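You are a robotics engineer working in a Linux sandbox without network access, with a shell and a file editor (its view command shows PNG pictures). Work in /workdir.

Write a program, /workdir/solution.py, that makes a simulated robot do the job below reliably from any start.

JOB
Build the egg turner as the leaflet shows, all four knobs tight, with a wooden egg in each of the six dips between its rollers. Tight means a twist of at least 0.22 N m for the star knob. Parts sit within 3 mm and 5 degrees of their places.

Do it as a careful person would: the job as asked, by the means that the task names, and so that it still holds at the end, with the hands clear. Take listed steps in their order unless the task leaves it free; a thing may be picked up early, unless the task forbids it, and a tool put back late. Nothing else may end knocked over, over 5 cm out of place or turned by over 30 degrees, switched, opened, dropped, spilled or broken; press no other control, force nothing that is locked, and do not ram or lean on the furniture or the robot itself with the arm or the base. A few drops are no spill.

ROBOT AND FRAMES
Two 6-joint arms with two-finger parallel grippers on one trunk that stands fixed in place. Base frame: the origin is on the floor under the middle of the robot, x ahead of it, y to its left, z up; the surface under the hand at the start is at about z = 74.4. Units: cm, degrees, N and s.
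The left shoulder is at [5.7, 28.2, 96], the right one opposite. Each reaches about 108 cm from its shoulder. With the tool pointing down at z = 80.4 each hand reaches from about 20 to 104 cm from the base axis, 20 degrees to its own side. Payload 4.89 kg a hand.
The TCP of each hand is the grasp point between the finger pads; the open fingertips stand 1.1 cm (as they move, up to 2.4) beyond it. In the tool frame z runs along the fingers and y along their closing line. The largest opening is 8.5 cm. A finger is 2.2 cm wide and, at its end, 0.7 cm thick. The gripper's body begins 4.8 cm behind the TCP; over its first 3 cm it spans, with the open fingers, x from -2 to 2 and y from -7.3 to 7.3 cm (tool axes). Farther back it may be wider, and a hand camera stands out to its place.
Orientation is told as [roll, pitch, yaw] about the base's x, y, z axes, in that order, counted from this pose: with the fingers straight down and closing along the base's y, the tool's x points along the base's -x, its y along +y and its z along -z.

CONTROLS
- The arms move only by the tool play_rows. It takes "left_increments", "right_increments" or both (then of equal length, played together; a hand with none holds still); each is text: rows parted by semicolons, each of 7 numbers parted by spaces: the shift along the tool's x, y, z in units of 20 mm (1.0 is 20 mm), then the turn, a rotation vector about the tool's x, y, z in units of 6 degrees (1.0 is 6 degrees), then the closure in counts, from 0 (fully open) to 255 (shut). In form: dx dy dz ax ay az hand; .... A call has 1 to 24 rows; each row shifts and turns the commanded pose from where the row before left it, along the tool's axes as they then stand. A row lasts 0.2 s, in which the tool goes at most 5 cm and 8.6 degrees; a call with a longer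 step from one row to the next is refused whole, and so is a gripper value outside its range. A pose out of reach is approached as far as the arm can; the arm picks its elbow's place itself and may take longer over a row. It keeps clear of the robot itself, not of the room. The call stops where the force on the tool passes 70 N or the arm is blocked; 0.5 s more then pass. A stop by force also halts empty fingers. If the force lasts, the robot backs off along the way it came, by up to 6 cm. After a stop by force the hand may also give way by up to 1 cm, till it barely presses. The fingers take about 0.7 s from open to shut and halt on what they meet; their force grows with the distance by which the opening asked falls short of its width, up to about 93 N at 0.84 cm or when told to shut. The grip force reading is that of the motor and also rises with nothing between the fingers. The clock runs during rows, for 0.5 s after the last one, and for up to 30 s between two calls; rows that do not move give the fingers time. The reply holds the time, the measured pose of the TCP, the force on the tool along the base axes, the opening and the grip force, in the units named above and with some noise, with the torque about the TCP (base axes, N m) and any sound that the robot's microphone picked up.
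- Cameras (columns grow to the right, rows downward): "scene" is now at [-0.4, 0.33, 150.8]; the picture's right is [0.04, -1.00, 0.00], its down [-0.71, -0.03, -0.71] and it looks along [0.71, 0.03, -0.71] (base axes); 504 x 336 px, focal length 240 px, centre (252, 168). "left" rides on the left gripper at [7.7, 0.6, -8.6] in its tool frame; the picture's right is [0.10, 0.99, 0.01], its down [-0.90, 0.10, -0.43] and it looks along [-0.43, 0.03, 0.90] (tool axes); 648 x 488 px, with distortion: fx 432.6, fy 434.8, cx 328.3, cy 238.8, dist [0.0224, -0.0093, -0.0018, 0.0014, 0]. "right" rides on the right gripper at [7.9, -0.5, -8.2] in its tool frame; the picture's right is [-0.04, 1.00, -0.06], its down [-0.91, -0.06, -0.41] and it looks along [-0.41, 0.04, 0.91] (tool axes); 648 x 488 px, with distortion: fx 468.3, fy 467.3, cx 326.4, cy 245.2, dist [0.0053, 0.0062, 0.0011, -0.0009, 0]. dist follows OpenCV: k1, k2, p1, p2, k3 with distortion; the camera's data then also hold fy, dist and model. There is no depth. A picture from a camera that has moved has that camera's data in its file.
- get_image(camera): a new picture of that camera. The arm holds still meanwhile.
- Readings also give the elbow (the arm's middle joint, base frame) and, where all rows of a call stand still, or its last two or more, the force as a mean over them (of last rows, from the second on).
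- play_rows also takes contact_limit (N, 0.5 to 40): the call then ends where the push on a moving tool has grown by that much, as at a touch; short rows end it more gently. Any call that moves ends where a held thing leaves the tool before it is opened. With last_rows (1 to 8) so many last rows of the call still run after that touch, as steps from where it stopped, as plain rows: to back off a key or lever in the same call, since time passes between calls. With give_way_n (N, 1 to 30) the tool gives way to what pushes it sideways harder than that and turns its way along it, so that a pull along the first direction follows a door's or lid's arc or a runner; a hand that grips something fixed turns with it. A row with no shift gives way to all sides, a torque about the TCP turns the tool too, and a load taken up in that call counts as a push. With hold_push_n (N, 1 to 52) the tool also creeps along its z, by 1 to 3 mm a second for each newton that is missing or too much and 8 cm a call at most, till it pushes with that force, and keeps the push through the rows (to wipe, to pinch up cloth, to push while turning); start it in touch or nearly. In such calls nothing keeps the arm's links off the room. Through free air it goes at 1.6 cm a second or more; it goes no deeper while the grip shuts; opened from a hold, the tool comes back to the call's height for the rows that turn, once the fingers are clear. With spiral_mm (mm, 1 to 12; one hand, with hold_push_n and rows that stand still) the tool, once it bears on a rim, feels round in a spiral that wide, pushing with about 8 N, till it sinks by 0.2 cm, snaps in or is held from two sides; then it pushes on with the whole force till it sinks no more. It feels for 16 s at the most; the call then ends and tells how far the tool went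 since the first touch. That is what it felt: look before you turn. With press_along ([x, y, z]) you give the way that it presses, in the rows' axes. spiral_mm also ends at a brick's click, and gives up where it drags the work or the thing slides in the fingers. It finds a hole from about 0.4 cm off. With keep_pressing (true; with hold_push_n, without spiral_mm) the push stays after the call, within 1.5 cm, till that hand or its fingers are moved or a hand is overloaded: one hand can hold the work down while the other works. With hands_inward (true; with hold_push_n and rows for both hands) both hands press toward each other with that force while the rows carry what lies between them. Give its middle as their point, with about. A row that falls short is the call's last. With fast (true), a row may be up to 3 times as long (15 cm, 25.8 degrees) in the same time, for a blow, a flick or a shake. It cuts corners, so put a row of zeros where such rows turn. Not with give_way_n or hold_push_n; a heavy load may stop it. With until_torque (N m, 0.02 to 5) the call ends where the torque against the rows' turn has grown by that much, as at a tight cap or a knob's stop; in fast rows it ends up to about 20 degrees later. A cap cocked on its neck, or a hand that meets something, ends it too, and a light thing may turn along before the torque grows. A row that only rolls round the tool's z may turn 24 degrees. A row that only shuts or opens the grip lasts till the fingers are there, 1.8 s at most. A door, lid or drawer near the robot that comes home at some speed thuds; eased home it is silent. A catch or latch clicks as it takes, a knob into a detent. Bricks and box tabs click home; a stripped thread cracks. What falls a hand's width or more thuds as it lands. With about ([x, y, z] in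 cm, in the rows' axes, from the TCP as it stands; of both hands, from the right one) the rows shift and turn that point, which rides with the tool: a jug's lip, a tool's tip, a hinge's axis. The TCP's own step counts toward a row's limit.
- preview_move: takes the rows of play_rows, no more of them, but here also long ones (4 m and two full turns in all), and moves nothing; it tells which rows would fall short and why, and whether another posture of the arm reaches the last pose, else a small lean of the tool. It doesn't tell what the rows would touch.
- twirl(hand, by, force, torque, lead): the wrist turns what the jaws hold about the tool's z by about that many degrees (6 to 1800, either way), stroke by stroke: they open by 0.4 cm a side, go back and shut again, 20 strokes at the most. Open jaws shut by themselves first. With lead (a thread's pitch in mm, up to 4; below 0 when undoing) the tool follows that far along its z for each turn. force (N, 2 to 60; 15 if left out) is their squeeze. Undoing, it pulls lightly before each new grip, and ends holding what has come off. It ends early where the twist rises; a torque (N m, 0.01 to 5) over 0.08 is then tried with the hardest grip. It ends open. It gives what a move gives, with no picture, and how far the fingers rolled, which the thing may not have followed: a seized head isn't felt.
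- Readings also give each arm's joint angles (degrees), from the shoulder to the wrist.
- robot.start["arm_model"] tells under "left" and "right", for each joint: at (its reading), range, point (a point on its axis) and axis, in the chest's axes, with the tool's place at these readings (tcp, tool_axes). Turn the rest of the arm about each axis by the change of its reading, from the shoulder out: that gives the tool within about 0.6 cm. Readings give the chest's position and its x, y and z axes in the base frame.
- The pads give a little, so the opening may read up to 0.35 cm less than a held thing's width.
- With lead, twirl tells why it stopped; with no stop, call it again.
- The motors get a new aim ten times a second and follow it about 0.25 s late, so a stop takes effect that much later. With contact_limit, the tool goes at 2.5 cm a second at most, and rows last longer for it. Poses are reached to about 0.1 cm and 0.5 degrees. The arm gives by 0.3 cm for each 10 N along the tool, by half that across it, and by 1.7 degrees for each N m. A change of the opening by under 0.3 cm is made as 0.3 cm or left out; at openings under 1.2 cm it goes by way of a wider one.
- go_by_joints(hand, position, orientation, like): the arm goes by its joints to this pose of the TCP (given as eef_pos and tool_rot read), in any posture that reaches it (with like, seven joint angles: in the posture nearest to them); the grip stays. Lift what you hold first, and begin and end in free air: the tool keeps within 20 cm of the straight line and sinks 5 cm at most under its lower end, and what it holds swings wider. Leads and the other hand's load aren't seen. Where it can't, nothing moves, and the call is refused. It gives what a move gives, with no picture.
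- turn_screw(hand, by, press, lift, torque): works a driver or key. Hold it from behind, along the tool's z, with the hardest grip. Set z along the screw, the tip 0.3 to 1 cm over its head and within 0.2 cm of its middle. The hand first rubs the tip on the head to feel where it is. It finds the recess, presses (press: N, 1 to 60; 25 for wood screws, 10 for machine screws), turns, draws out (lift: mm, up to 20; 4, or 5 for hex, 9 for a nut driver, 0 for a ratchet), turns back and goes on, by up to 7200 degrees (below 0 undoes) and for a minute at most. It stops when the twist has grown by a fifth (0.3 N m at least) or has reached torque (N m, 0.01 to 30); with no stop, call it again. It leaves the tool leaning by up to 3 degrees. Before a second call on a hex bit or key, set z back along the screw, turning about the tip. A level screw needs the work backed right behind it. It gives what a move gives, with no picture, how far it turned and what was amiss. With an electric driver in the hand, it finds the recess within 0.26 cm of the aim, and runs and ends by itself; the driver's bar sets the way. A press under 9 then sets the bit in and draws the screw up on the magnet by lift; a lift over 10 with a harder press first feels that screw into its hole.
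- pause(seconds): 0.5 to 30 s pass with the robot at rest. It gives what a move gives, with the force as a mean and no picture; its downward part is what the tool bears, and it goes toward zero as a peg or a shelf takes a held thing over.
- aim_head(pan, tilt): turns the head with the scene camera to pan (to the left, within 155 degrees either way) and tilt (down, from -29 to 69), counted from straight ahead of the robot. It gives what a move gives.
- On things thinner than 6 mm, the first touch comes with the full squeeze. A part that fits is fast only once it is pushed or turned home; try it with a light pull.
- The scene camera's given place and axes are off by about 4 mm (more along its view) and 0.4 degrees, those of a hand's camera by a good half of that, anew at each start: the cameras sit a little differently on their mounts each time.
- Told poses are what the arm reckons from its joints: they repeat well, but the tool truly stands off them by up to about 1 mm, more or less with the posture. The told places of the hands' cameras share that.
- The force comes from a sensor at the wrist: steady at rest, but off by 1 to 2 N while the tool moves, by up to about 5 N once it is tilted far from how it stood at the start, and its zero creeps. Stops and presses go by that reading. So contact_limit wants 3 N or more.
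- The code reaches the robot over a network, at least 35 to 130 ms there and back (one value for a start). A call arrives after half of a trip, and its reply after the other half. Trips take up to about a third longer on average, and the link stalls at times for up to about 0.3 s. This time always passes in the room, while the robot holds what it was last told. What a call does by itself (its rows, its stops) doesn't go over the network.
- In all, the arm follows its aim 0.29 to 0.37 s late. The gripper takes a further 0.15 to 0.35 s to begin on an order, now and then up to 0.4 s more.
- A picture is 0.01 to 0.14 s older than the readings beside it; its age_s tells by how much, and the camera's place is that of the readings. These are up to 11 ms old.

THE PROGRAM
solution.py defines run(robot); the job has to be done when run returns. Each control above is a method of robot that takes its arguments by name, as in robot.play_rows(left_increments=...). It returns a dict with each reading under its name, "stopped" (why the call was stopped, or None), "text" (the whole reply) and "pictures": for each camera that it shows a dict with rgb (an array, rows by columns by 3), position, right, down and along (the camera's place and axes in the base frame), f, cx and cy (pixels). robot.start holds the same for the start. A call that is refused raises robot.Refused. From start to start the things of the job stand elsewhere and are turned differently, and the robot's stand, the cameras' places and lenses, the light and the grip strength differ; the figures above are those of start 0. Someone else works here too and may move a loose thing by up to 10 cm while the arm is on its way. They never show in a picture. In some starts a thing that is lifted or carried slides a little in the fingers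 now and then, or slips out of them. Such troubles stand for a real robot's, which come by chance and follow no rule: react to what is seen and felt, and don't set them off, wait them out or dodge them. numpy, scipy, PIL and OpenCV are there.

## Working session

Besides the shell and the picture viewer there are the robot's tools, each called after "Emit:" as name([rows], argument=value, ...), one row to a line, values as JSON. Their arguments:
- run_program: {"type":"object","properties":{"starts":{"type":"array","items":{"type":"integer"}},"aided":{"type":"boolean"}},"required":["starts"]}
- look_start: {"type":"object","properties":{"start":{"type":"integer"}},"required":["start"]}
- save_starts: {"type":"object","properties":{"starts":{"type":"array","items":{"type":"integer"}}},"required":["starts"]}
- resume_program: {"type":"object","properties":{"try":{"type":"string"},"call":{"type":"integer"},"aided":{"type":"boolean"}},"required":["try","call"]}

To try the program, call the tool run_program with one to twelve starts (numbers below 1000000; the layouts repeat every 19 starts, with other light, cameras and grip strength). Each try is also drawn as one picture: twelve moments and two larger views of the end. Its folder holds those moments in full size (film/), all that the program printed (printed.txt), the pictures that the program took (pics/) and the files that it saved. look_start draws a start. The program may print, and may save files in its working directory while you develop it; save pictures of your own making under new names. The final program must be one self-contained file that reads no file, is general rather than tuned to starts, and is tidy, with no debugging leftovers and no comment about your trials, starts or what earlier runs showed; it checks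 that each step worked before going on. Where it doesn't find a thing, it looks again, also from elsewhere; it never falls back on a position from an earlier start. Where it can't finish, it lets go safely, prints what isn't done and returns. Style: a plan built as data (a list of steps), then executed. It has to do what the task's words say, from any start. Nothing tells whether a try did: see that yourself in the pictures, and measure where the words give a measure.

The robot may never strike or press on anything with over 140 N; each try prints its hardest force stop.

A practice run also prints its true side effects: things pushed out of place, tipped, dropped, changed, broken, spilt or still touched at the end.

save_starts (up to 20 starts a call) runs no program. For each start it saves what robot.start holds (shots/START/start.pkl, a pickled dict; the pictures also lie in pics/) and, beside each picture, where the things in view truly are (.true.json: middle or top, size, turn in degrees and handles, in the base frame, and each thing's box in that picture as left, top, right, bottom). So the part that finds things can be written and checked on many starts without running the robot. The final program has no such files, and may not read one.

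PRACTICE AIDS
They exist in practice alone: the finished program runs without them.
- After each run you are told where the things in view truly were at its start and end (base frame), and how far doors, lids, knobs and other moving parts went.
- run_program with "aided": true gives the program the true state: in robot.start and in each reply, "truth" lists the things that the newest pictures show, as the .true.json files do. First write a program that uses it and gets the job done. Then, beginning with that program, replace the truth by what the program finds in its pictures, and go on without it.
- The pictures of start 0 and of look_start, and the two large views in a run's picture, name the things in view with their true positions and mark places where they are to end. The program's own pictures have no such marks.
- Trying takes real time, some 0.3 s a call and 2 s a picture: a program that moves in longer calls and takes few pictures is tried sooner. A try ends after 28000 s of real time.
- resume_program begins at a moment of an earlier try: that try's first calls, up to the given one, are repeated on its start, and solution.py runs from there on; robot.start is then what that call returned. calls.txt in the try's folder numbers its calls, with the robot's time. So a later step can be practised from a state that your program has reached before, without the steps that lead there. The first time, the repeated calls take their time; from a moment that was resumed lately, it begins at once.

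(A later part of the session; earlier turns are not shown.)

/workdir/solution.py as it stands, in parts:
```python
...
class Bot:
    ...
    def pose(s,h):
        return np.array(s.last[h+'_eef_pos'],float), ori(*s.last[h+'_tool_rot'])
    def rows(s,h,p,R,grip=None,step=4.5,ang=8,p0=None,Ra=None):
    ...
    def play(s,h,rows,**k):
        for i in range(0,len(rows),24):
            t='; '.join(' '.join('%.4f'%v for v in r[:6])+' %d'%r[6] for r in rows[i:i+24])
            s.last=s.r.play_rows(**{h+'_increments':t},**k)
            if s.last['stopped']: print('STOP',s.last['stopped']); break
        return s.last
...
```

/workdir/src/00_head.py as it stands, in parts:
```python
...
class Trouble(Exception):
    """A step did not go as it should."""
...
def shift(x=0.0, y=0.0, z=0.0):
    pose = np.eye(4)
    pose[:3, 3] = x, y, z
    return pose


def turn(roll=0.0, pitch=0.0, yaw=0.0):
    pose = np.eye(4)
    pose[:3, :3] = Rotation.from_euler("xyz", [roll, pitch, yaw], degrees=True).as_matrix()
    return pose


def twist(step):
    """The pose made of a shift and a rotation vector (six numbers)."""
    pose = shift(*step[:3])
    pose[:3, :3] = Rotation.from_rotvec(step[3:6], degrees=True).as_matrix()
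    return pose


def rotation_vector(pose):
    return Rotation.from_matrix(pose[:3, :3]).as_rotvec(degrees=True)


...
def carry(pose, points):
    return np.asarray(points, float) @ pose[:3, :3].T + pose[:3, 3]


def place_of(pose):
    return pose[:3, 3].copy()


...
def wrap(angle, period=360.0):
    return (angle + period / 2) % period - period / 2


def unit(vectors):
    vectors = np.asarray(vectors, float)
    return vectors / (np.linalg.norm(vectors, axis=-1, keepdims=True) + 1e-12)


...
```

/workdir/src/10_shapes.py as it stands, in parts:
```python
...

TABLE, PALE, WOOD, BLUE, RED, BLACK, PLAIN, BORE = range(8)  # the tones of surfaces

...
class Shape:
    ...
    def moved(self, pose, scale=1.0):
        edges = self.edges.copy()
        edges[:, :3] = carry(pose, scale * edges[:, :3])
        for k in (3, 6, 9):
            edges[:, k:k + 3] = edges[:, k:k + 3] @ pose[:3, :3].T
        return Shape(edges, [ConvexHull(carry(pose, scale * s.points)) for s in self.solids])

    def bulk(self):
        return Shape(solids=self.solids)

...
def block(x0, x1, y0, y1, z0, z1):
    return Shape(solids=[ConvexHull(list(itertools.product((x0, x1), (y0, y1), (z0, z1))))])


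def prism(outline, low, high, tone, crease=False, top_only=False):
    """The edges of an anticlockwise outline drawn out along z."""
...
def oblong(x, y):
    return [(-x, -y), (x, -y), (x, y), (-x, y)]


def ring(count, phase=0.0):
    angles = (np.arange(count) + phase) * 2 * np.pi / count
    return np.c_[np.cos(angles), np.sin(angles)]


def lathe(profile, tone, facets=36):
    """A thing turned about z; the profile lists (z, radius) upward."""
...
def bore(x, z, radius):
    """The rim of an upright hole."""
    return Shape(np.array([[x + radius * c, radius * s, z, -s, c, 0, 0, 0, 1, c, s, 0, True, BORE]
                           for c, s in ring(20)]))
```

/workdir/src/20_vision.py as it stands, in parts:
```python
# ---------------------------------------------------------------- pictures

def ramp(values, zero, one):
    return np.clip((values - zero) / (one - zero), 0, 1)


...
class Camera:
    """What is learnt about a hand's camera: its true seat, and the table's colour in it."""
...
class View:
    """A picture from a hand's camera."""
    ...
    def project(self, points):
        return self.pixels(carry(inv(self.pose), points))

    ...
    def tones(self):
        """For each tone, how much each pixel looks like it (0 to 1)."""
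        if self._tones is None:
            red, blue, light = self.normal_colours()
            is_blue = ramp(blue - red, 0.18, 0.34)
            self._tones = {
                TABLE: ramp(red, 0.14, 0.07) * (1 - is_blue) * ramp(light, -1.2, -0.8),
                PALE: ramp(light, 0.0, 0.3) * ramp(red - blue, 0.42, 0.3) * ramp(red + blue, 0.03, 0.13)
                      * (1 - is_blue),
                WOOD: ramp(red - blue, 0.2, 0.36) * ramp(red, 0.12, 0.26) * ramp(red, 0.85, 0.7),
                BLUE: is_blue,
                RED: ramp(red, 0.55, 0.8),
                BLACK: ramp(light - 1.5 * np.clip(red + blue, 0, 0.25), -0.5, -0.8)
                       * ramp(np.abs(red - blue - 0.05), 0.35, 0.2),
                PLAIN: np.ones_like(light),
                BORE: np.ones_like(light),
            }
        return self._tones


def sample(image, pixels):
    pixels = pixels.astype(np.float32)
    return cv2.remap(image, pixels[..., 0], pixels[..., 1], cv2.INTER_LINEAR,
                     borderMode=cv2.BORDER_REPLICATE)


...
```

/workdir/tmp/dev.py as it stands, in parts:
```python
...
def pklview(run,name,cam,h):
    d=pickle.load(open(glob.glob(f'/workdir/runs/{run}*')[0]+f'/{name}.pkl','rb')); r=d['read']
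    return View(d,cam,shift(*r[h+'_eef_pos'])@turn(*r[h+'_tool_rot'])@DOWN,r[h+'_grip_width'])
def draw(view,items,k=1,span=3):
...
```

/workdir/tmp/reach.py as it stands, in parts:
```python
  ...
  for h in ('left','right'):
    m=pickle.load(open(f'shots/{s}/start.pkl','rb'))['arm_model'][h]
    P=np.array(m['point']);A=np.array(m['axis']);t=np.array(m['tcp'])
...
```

View /workdir/tmp/a.png

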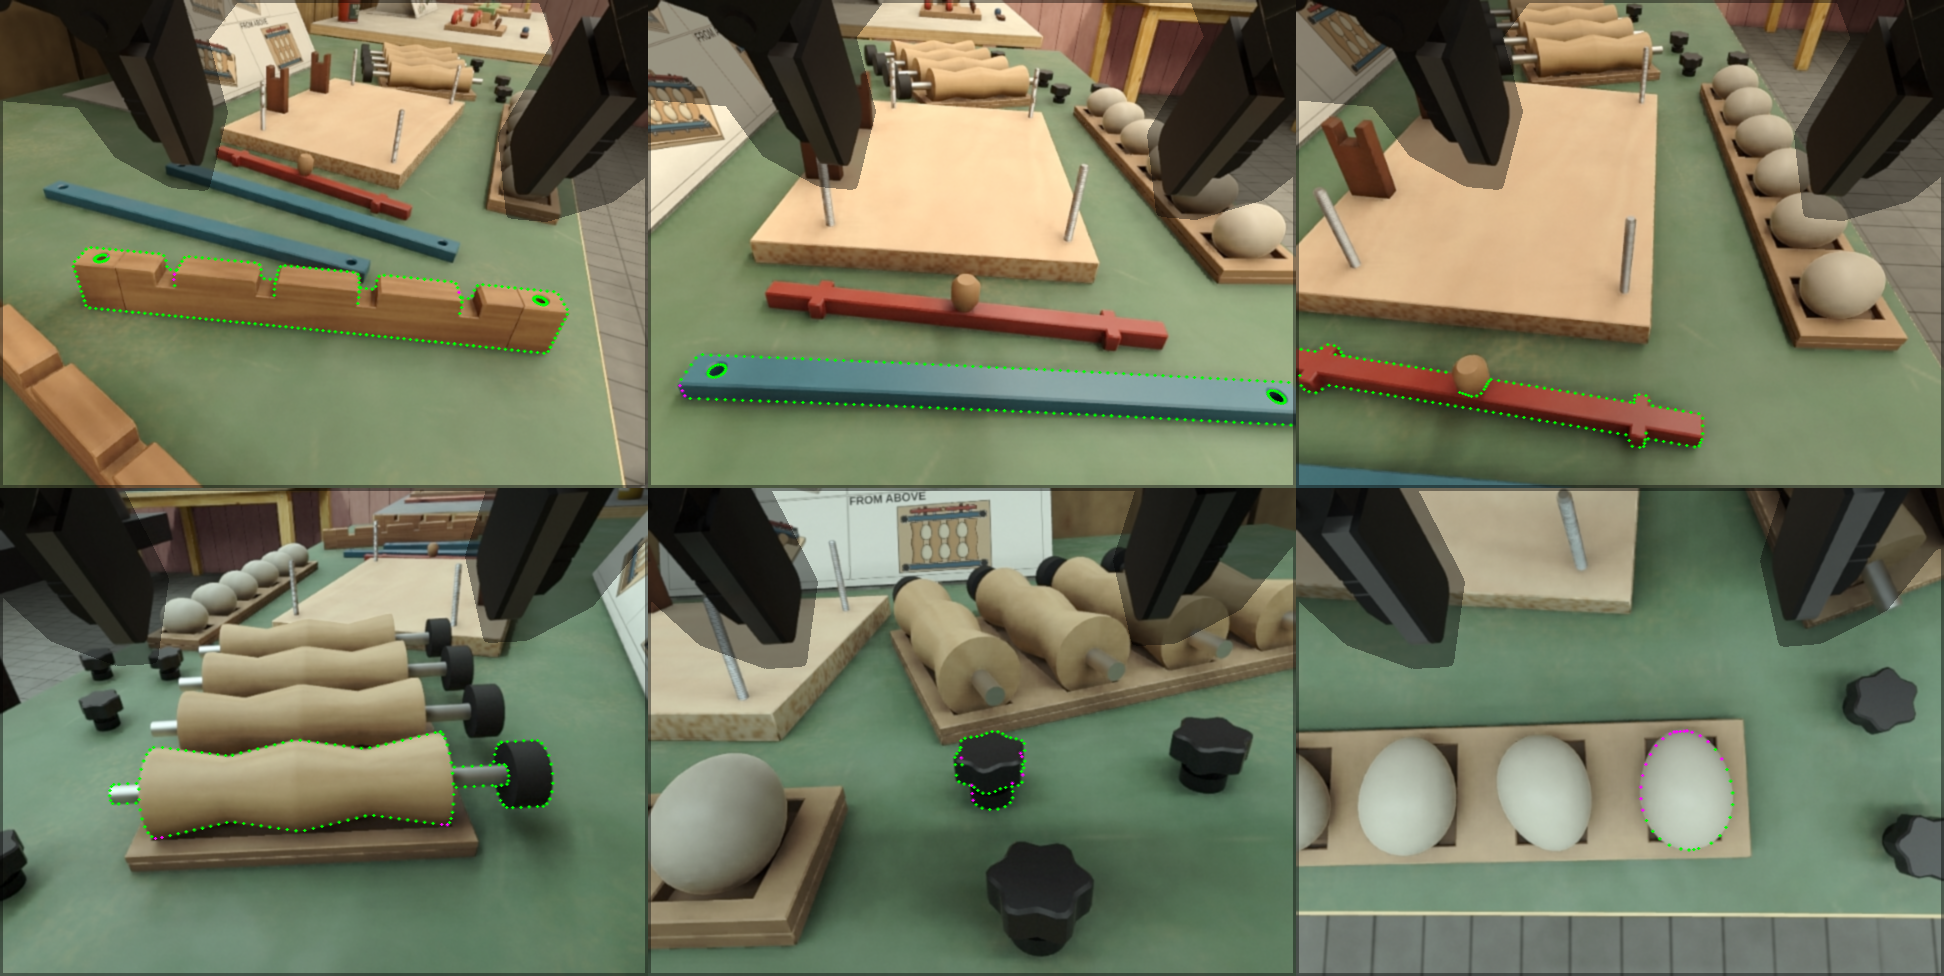

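```bash
cd /workdir; python3 - <<'E'
import re
p='src/10_shapes.py'; s=open(p).read()
s=s.replace("TABLE, PALE, WOOD, BLUE, RED, BLACK, PLAIN, BORE = range(8)","TABLE, PALE, WHITE, WOOD, BLUE, RED, BLACK, PLAIN, BORE = range(9)")
open(p,'w').write(s)
p='src/20_vision.py'; s=open(p).read()
s=s.replace("""                WOOD: ramp""","""                WHITE: ramp(light, -0.5, -0.2) * ramp(red - blue, 0.36, 0.24) * ramp(red + blue, 0.06, 0.16)
                       * (1 - is_blue),
                WOOD: ramp""")
s+='''# ---------------------------------------------------------------- maps of the table

CELL = 0.25
MAP = np.stack(np.meshgrid(np.arange(48, 128, CELL), np.arange(-66, 82, CELL), indexing="ij"), -1)


def map_layers(views, tone, z):
    """A tone on the level plane at height z, and where it is seen, for each view."""
    points = np.dstack([MAP, np.full(MAP.shape[:2], z)])
    pixels = [view.project(points) for view in views]
    seen = np.array([sample(view.clear, at) for view, at in zip(views, pixels)])
    return seen * [sample(view.tones[tone], at) for view, at in zip(views, pixels)], seen


def stencil(outline, yaw):
    corners = carry(turn(yaw=yaw), np.c_[outline, np.zeros(len(outline))])[:, 1::-1] / CELL
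    half = int(np.linalg.norm(corners, axis=1).max()) + 2
    image = np.zeros((2 * half + 1,) * 2, np.uint8)
    cv2.fillPoly(image, [((corners + half) * 16).round().astype(np.int32)], 1, shift=4)
    return image.astype(np.float32) / image.sum()


def likely_poses(kind, views, z, limit):
    """The level poses at height z where the views show the kind's colours best."""
    layers = {}
    for tone, height, _, _ in kind.patches:
        if (tone, height) not in layers:
            values, seen = map_layers(views, tone, z + height)
            layers[tone, height] = (values.sum(0) / (seen.sum(0) + 0.05)).astype(np.float32)
    best, yaws = np.full(MAP.shape[:2], -9.0), np.zeros(MAP.shape[:2])
    for yaw in kind.yaws:
        score = sum(weight * cv2.filter2D(layers[tone, height], -1, stencil(outline, yaw))
                    for tone, height, weight, outline in kind.patches)
        yaws[score > best] = yaw
        best = np.maximum(best, score)
    poses = []
    while len(poses) < limit and best.max() > 0.2:
        cell = np.unravel_index(best.argmax(), best.shape)
        poses.append(shift(*MAP[cell], z) @ turn(yaw=yaws[cell]))
        local = np.abs((MAP - MAP[cell]) @ poses[-1][:2, :2])
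        best[(local < np.array(kind.half) + 1.2).all(-1)] = -9
    return poses


'''
open(p,'w').write(s)
E
cat > src/30_arm.py <<'E'
# ---------------------------------------------------------------- arms

WIDE_OPEN = 8.52
STRETCH = 81.0       # how far the wrist may get from the shoulder's axis
SPIN = 168.0         # how far the last joint may turn either way


class Arm:
    """One arm with its gripper and camera. It keeps count of the commanded pose."""

    def __init__(self, link, name):
        self.link, self.name = link, name
        self.side = 1 if name == "left" else -1
        self.camera = Camera()
        self.aim = self.pose
        self.asked = WIDE_OPEN
        model = link.robot.start["arm_model"][name]
        points, axes = np.array(model["point"]), np.array(model["axis"])
        self.shoulder = points[0] + link.reply["chest position"]
        self.side_step = abs((points[5] - points[0]) @ axes[1])
        self.wrist_step = abs((points[6] - points[5]) @ axes[5])
        self.tool_length = abs((model["tcp"] - points[5]) @ axes[6])

    def reading(self, what):
        return self.link.reply[f"{self.name}_{what}"]

    @property
    def pose(self):
        return shift(*self.reading("eef_pos")) @ turn(*self.reading("tool_rot")) @ DOWN

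    @property
    def opening(self):
        return self.reading("grip_width")

    def posture(self, pose):
        """For a tool pose: the arm's stretch, its heading and the last joint's angle."""
        wrist = place_of(pose) - self.tool_length * pose[:3, 2] - self.shoulder
        heading = np.arctan2(wrist[1], wrist[0]) + self.side * np.arcsin(self.side_step / np.hypot(*wrist[:2]))
        across = np.array([-np.sin(heading), np.cos(heading), 0])
        ahead = unit(np.cross(pose[:3, 2], across))
        stretch = np.linalg.norm(np.cross(wrist - self.wrist_step * ahead, across))
        spin = np.arctan2(-pose[:3, 1] @ ahead, -pose[:3, 0] @ ahead)
        return stretch, np.degrees(heading), np.degrees(spin)

    def reaches(self, pose, spare=0.0):
        stretch, _, spin = self.posture(pose)
        return stretch < STRETCH - spare and abs(spin) < SPIN - 5 * spare

    def within_reach(self, pose):
        """The pose, drawn level toward the shoulder as far as it has to be."""
        inward = unit((self.shoulder - place_of(pose)) * [1, 1, 0])
        while self.posture(pose)[0] > STRETCH + 0.35:
            pose = shift(*(0.1 * inward)) @ pose
        return pose

    def line(self, start, end, step):
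        """Poses from start to end that keep the last joint within its range."""
        def parts(pose):
            _, heading, spin = self.posture(pose)
            yaw = heading + spin + wrap(np.degrees(np.arctan2(-pose[0, 1], pose[1, 1])) - heading - spin)
            return np.r_[place_of(pose), rotation_vector(turn(yaw=-yaw) @ pose @ DOWN), yaw]

        first, change = parts(start), parts(end) - parts(start)
        count = int(max(np.linalg.norm(change[:3]) / step, np.linalg.norm(change[3:]) / 8.0)) + 1
        while True:
            poses = [self.within_reach(shift(*x[:3]) @ turn(yaw=x[6]) @ twist([0, 0, 0, *x[3:6]]) @ DOWN)
                     for x in first + np.arange(1, count + 1)[:, None] / count * change]
            if all(np.linalg.norm(place_of(a - b)) < 4.9 for a, b in zip([start] + poses, poses)):
                return poses
            count += 1

    def rows(self, poses):
        closure = int(round(np.clip((WIDE_OPEN - self.asked) * 30, 0, 255)))
        steps = [inv(a) @ b for a, b in zip([self.aim] + poses, poses)]
        self.aim = poses[-1]
        return "; ".join(" ".join(f"{v:.5f}" for v in (*place_of(step) / 2, *rotation_vector(step) / 6))
                         + f" {closure}" for step in steps)

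    def play(self, poses, **options):
        return self.link.play({self: poses}, **options)

    def path(self, waypoints, step=4.0):
        return [pose for a, b in zip([self.aim, *waypoints], waypoints) for pose in self.line(a, b, step)]

    def go(self, *waypoints, step=4.0):
        """Move through free air."""
        stopped = self.play(self.path(waypoints, step))
        if stopped:
            raise Trouble(f"the {self.name} arm was stopped: {stopped}")
        off = np.r_[place_of(self.aim - self.pose), rotation_vector(self.aim @ inv(self.pose))]
        play = np.repeat([0.06, 0.28], 3)
        excess = twist(np.clip(off, -play, play) - off)
        self.aim = self.aim.copy()
        self.aim[:3, 3] += excess[:3, 3]
        self.aim[:3, :3] = excess[:3, :3] @ self.aim[:3, :3]

    def feel(self, target, force, step=0.45):
        """Move until a touch; tells whether there was one."""
        return bool(self.play(self.path([target], step), contact_limit=force))

    def grip(self, opening):
        self.asked = opening
        self.play([self.aim])
        return self.opening

    def look(self):
        picture = self.link.robot.get_image(camera=self.name)["pictures"][self.name]
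        return View(picture, self.camera, self.pose, self.opening)


class Link:
    """The calls to the robot, and its last readings."""

    def __init__(self, robot):
        self.robot, self.reply = robot, robot.start

    def call(self, control, **arguments):
        try:
            self.reply = getattr(self.robot, control)(**arguments)
        except self.robot.Refused as refusal:
            raise Trouble(f"{control} was refused: {refusal}") from refusal
        return self.reply

    def play(self, paths, **options):
        """Play equally long lists of poses, one for each arm; tells why they stopped, if they did."""
        for first in range(0, len(next(iter(paths.values()))), 24):
            rows = {f"{arm.name}_increments": arm.rows(poses[first:first + 24]) for arm, poses in paths.items()}
            stopped = "refused"
            try:
                stopped = self.call("play_rows", **rows, **options)["stopped"]
            finally:
                if stopped:
                    for arm in paths:
                        arm.aim = arm.pose
            if stopped:
                return stopped
        return None


E
cat > src/40_parts.py <<'E'
# ---------------------------------------------------------------- the kit, at scale 1

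# In the board's frame the origin is under its middle, x runs along the rails and y toward the posts.
BOARD_TOP, RAIL_TOP, STRIP_TOP, STUD_TOP, POST_TOP = 1.8, 5.4, 6.5, 7.3, 7.45
STUD_X, PLAIN_ROW, POST_ROW, BAR_ROW = 13.5, -9.7, 6.9, 9.4
NOTCHES = (-9.3, -3.1, 3.1, 9.3)
AXLE_HEIGHT, ROLLER_ROW, WAIST = 4.7, -1.4, 3.5


def board_shape():
    shape = prism(oblong(16, 11.4), 0, BOARD_TOP, PALE, crease=True, top_only=True)
    for x, y in itertools.product((-STUD_X, STUD_X), (PLAIN_ROW, POST_ROW)):
        shape += lathe([(BOARD_TOP, 0.297), (STUD_TOP, 0.297)], PLAIN).moved(shift(x, y))
    fork = [(1.38, BOARD_TOP), (1.38, POST_TOP), (0.9, POST_TOP), (0.7, POST_TOP - 0.25), (0.7, 6.0)]
    post = prism(fork + [(-x, z) for x, z in fork[::-1]], -0.58, 0.58, PLAIN)
    for x0, x1, top in ((-1.38, 1.38, 6.0), (-1.38, -0.7, POST_TOP), (0.7, 1.38, POST_TOP)):
        post += block(x0, x1, BOARD_TOP, top, -0.58, 0.58)
    for x in (-6.2, 6.2):
        shape += post.moved(shift(x, BAR_ROW) @ turn(90, 0, 90))
    return shape


def rail_shape():
    notch = [(0.78, 3.58), (0.58, 3.33), (0.58, 2.4), (-0.58, 2.4), (-0.58, 3.33), (-0.78, 3.58)]
    outline = [(-14.8, 3.58), (-14.8, 0.04), (14.8, 0.04), (14.8, 3.58)]
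    outline += [(at + x, z) for at in NOTCHES[::-1] for x, z in notch]
    shape = prism(outline, -0.895, 0.895, WOOD).moved(turn(roll=90)) + block(-14.8, 14.8, -0.9, 0.9, 0, 2.4)
    for x0, x1 in zip((-15.45, *NOTCHES), (*NOTCHES, 15.45)):
        shape += block(x0 + 0.65, x1 - 0.65, -0.9, 0.9, 0, 3.58)
    return shape + bore(-STUD_X, 3.5, 0.372) + bore(STUD_X, 3.5, 0.372)


def strip_shape():
    return (prism(oblong(14.77, 0.85), 0.05, 1.07, BLUE) + block(-14.77, 14.77, -0.86, 0.86, 0.05, 1.07)
            + bore(-STUD_X, 1.0, 0.372) + bore(STUD_X, 1.0, 0.372))


def bar_shape():
    quarter = [(8.05, -0.585), (8.05, -1.08), (8.8, -1.08), (8.8, -0.585), (11.49, -0.585)]
    half = [(-x, y) for x, y in quarter[::-1]] + quarter
    return (prism(half + [(-x, -y) for x, y in half], 0.04, 1.17, RED)
            + block(-11.49, 11.49, -0.585, 0.585, 0.04, 1.17)
            + block(8.05, 8.8, -1.08, 1.08, 0.04, 1.17) + block(-8.8, -8.05, -1.08, 1.08, 0.04, 1.17)
            + lathe([(1.2, 0.6), (2.3, 1.0), (3.2, 0.6)], WOOD).bulk())


def roller_shape():
    body = [(-7, 2.22), (-WAIST, 1.63), (0, 2.22), (WAIST, 1.63), (7, 2.22)]
    return (lathe([(-9.2, 0.49), (-7, 0.49)], PLAIN) + lathe(body, PLAIN) + lathe([(7, 0.49), (10, 0.49)], PLAIN)
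            + lathe([(10, 1.59), (11.56, 1.59)], BLACK)).moved(turn(pitch=90))


def knob_shape():
    star = ring(36) * (1.35 + 0.146 * np.cos(np.arange(36) * np.pi / 3))[:, None]
    return (prism(star, 1.3, 2.35, BLACK) + lathe([(1.3, 1.24), (2.35, 1.24)], BLACK).bulk()
            + lathe([(0, 0.85), (0.8, 0.85)], BLACK))


def egg_shape():
    angles = np.radians(np.linspace(-80, 80, 21))
    profile = zip(2.64 * np.sin(angles), 1.97 * np.cos(angles) * (1 - 0.106 * np.sin(angles)))
    return lathe(list(profile), WHITE).moved(turn(pitch=90))


def tray_shape():
    return prism(oblong(18.3, 3.1), 0, 1.3, WOOD)


def patch(tone, height, outline, margin, weight=1.0):
    """A tone that fills an outline but not the margin round it."""
    outline = np.array(outline, float)
    middle = outline.mean(0)
    growth = 1 + margin / np.abs(outline - middle).max(0)
    share = 1 / (growth.prod() - 1)
    return [(tone, height, weight * (1 + share), outline),
            (tone, height, -weight * (1 + share), middle + (outline - middle) * growth)]


@dataclass
class Kind:
    """A kind of thing. Its x axis is its long one."""
    name: str
    shape: Shape
    patches: list    # its colours seen from above: tone, height, weight, outline
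    yaws: range      # the turns at which to look for it
    half: tuple      # half its length and width
    rest: float      # the height of its origin over the table
    slack: tuple     # how unsure its pose is before a fit


def make_kit(scale):
    """The kinds by name, at the size that they have here."""
    wheel = np.array(oblong(0.9, 1.6)) + [10.8, 0]
    kinds = [
        Kind("board", board_shape(), patch(PALE, BOARD_TOP, oblong(16, 11.4), 2.0),
             range(0, 180, 4), (16, 11.4), 0.0, (1, 1, 0.1, 0, 0, 3)),
        Kind("tray", tray_shape(), patch(TABLE, 1.3, oblong(18.3, 3.1), 1.2, -0.7)
             + patch(WOOD, 1.3, oblong(18.3, 3.1), 1.2, 0.6),
             range(46, 136, 2), (18.3, 3.1), 0.0, (1, 1, 0.1, 0, 0, 3)),
        Kind("rail", rail_shape(), patch(WOOD, 2.2, oblong(14.8, 1.1), 2.0),
             range(0, 180, 2), (14.8, 0.9), 0.0, (1, 1, 0.05, 0, 0, 3)),
        Kind("strip", strip_shape(), patch(BLUE, 0.7, oblong(14.8, 0.9), 1.2),
             range(0, 180, 2), (14.8, 0.9), 0.0, (1, 1, 0.05, 0, 0, 3)),
        Kind("bar", bar_shape(), patch(RED, 0.7, oblong(11.5, 0.7), 1.2),
             range(0, 180, 2), (11.5, 1.1), 0.0, (1, 1, 0.05, 0, 0, 3)),
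        Kind("roller", roller_shape(), patch(BLACK, 0.0, wheel, 1.2, 0.6) + patch(WOOD, 0.5, oblong(7, 1.9), 1.2, 0.6),
             range(0, 360, 5), (11.6, 2.2), 2.7, (1, 1, 0.3, 0, 1, 5)),
        Kind("knob", knob_shape(), patch(BLACK, 1.8, 1.4 * ring(16), 1.2),
             range(1), (1.5, 1.5), 0.0, (1, 1, 0.05, 0, 0, 20)),
        Kind("egg", egg_shape(), patch(WHITE, 0.0, ring(16) * [2.6, 1.95], 1.0),
             range(0, 180, 15), (2.65, 2.0), 2.4, (1, 1, 0.4, 0, 5, 20)),
    ]
    for kind in kinds:
        kind.shape = kind.shape.moved(np.eye(4), scale)
        kind.patches = [(tone, scale * z, weight, scale * outline) for tone, z, weight, outline in kind.patches]
        kind.half, kind.rest = scale * np.array(kind.half), scale * kind.rest
    return {kind.name: kind for kind in kinds}


E
cat > tmp/hook.py <<'E'

# ---- development only
import pickle as _pk, time as _tm
_n=[0]
def _look(self):
    pic=self.link.robot.get_image(camera=self.name)["pictures"][self.name]
    v=View(pic,self.camera,self.pose,self.opening); v.id=_n[0]; _n[0]+=1
    d=dict(pic); d['rgb']=cv2.imencode('.png',d['rgb'])[1]
    _pk.dump(dict(pic=d,hand=self.name,tool=self.pose,opening=self.opening,seat=self.camera.seat,table=self.camera.table),open('v%03d.pkl'%v.id,'wb'))
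    return v
Arm.look=_look
E
cat > tmp/x1.py <<'E'
def tool(x,y,z,lean=0,yaw=0): return shift(x,y,z)@turn(0,-lean,yaw)@DOWN
def run(robot):
    link=Link(robot); L,R=Arm(link,'left'),Arm(link,'right')
    R.go(tool(48,-42,106))
    for p in [(64,52,112,10),(66,30,112,12),(62,8,110,3),(70,3,101,8),(78,15,100,5,-90),(74,0,100,0,70)]:
        L.go(tool(*p)); L.look()
    print(np.round(L.posture(L.pose),1),L.reading('joint angles'))
    L.go(tool(48,42,106))
    for p in [(64,-40,112,10),(66,-22,112,12),(62,-3,110,3),(70,3,101,8),(78,-8,100,5,90),(74,6,100,0,-70)]:
        R.go(tool(*p)); R.look()
    print(np.round(R.posture(R.pose),1),R.reading('joint angles'))
    R.go(tool(48,-42,106))
E
cat src/*.py tmp/hook.py tmp/x1.py > solution.py; df -h /workdir | tail -1
```

```text
/dev/vda        252G  1.6G   80G   2% /
```

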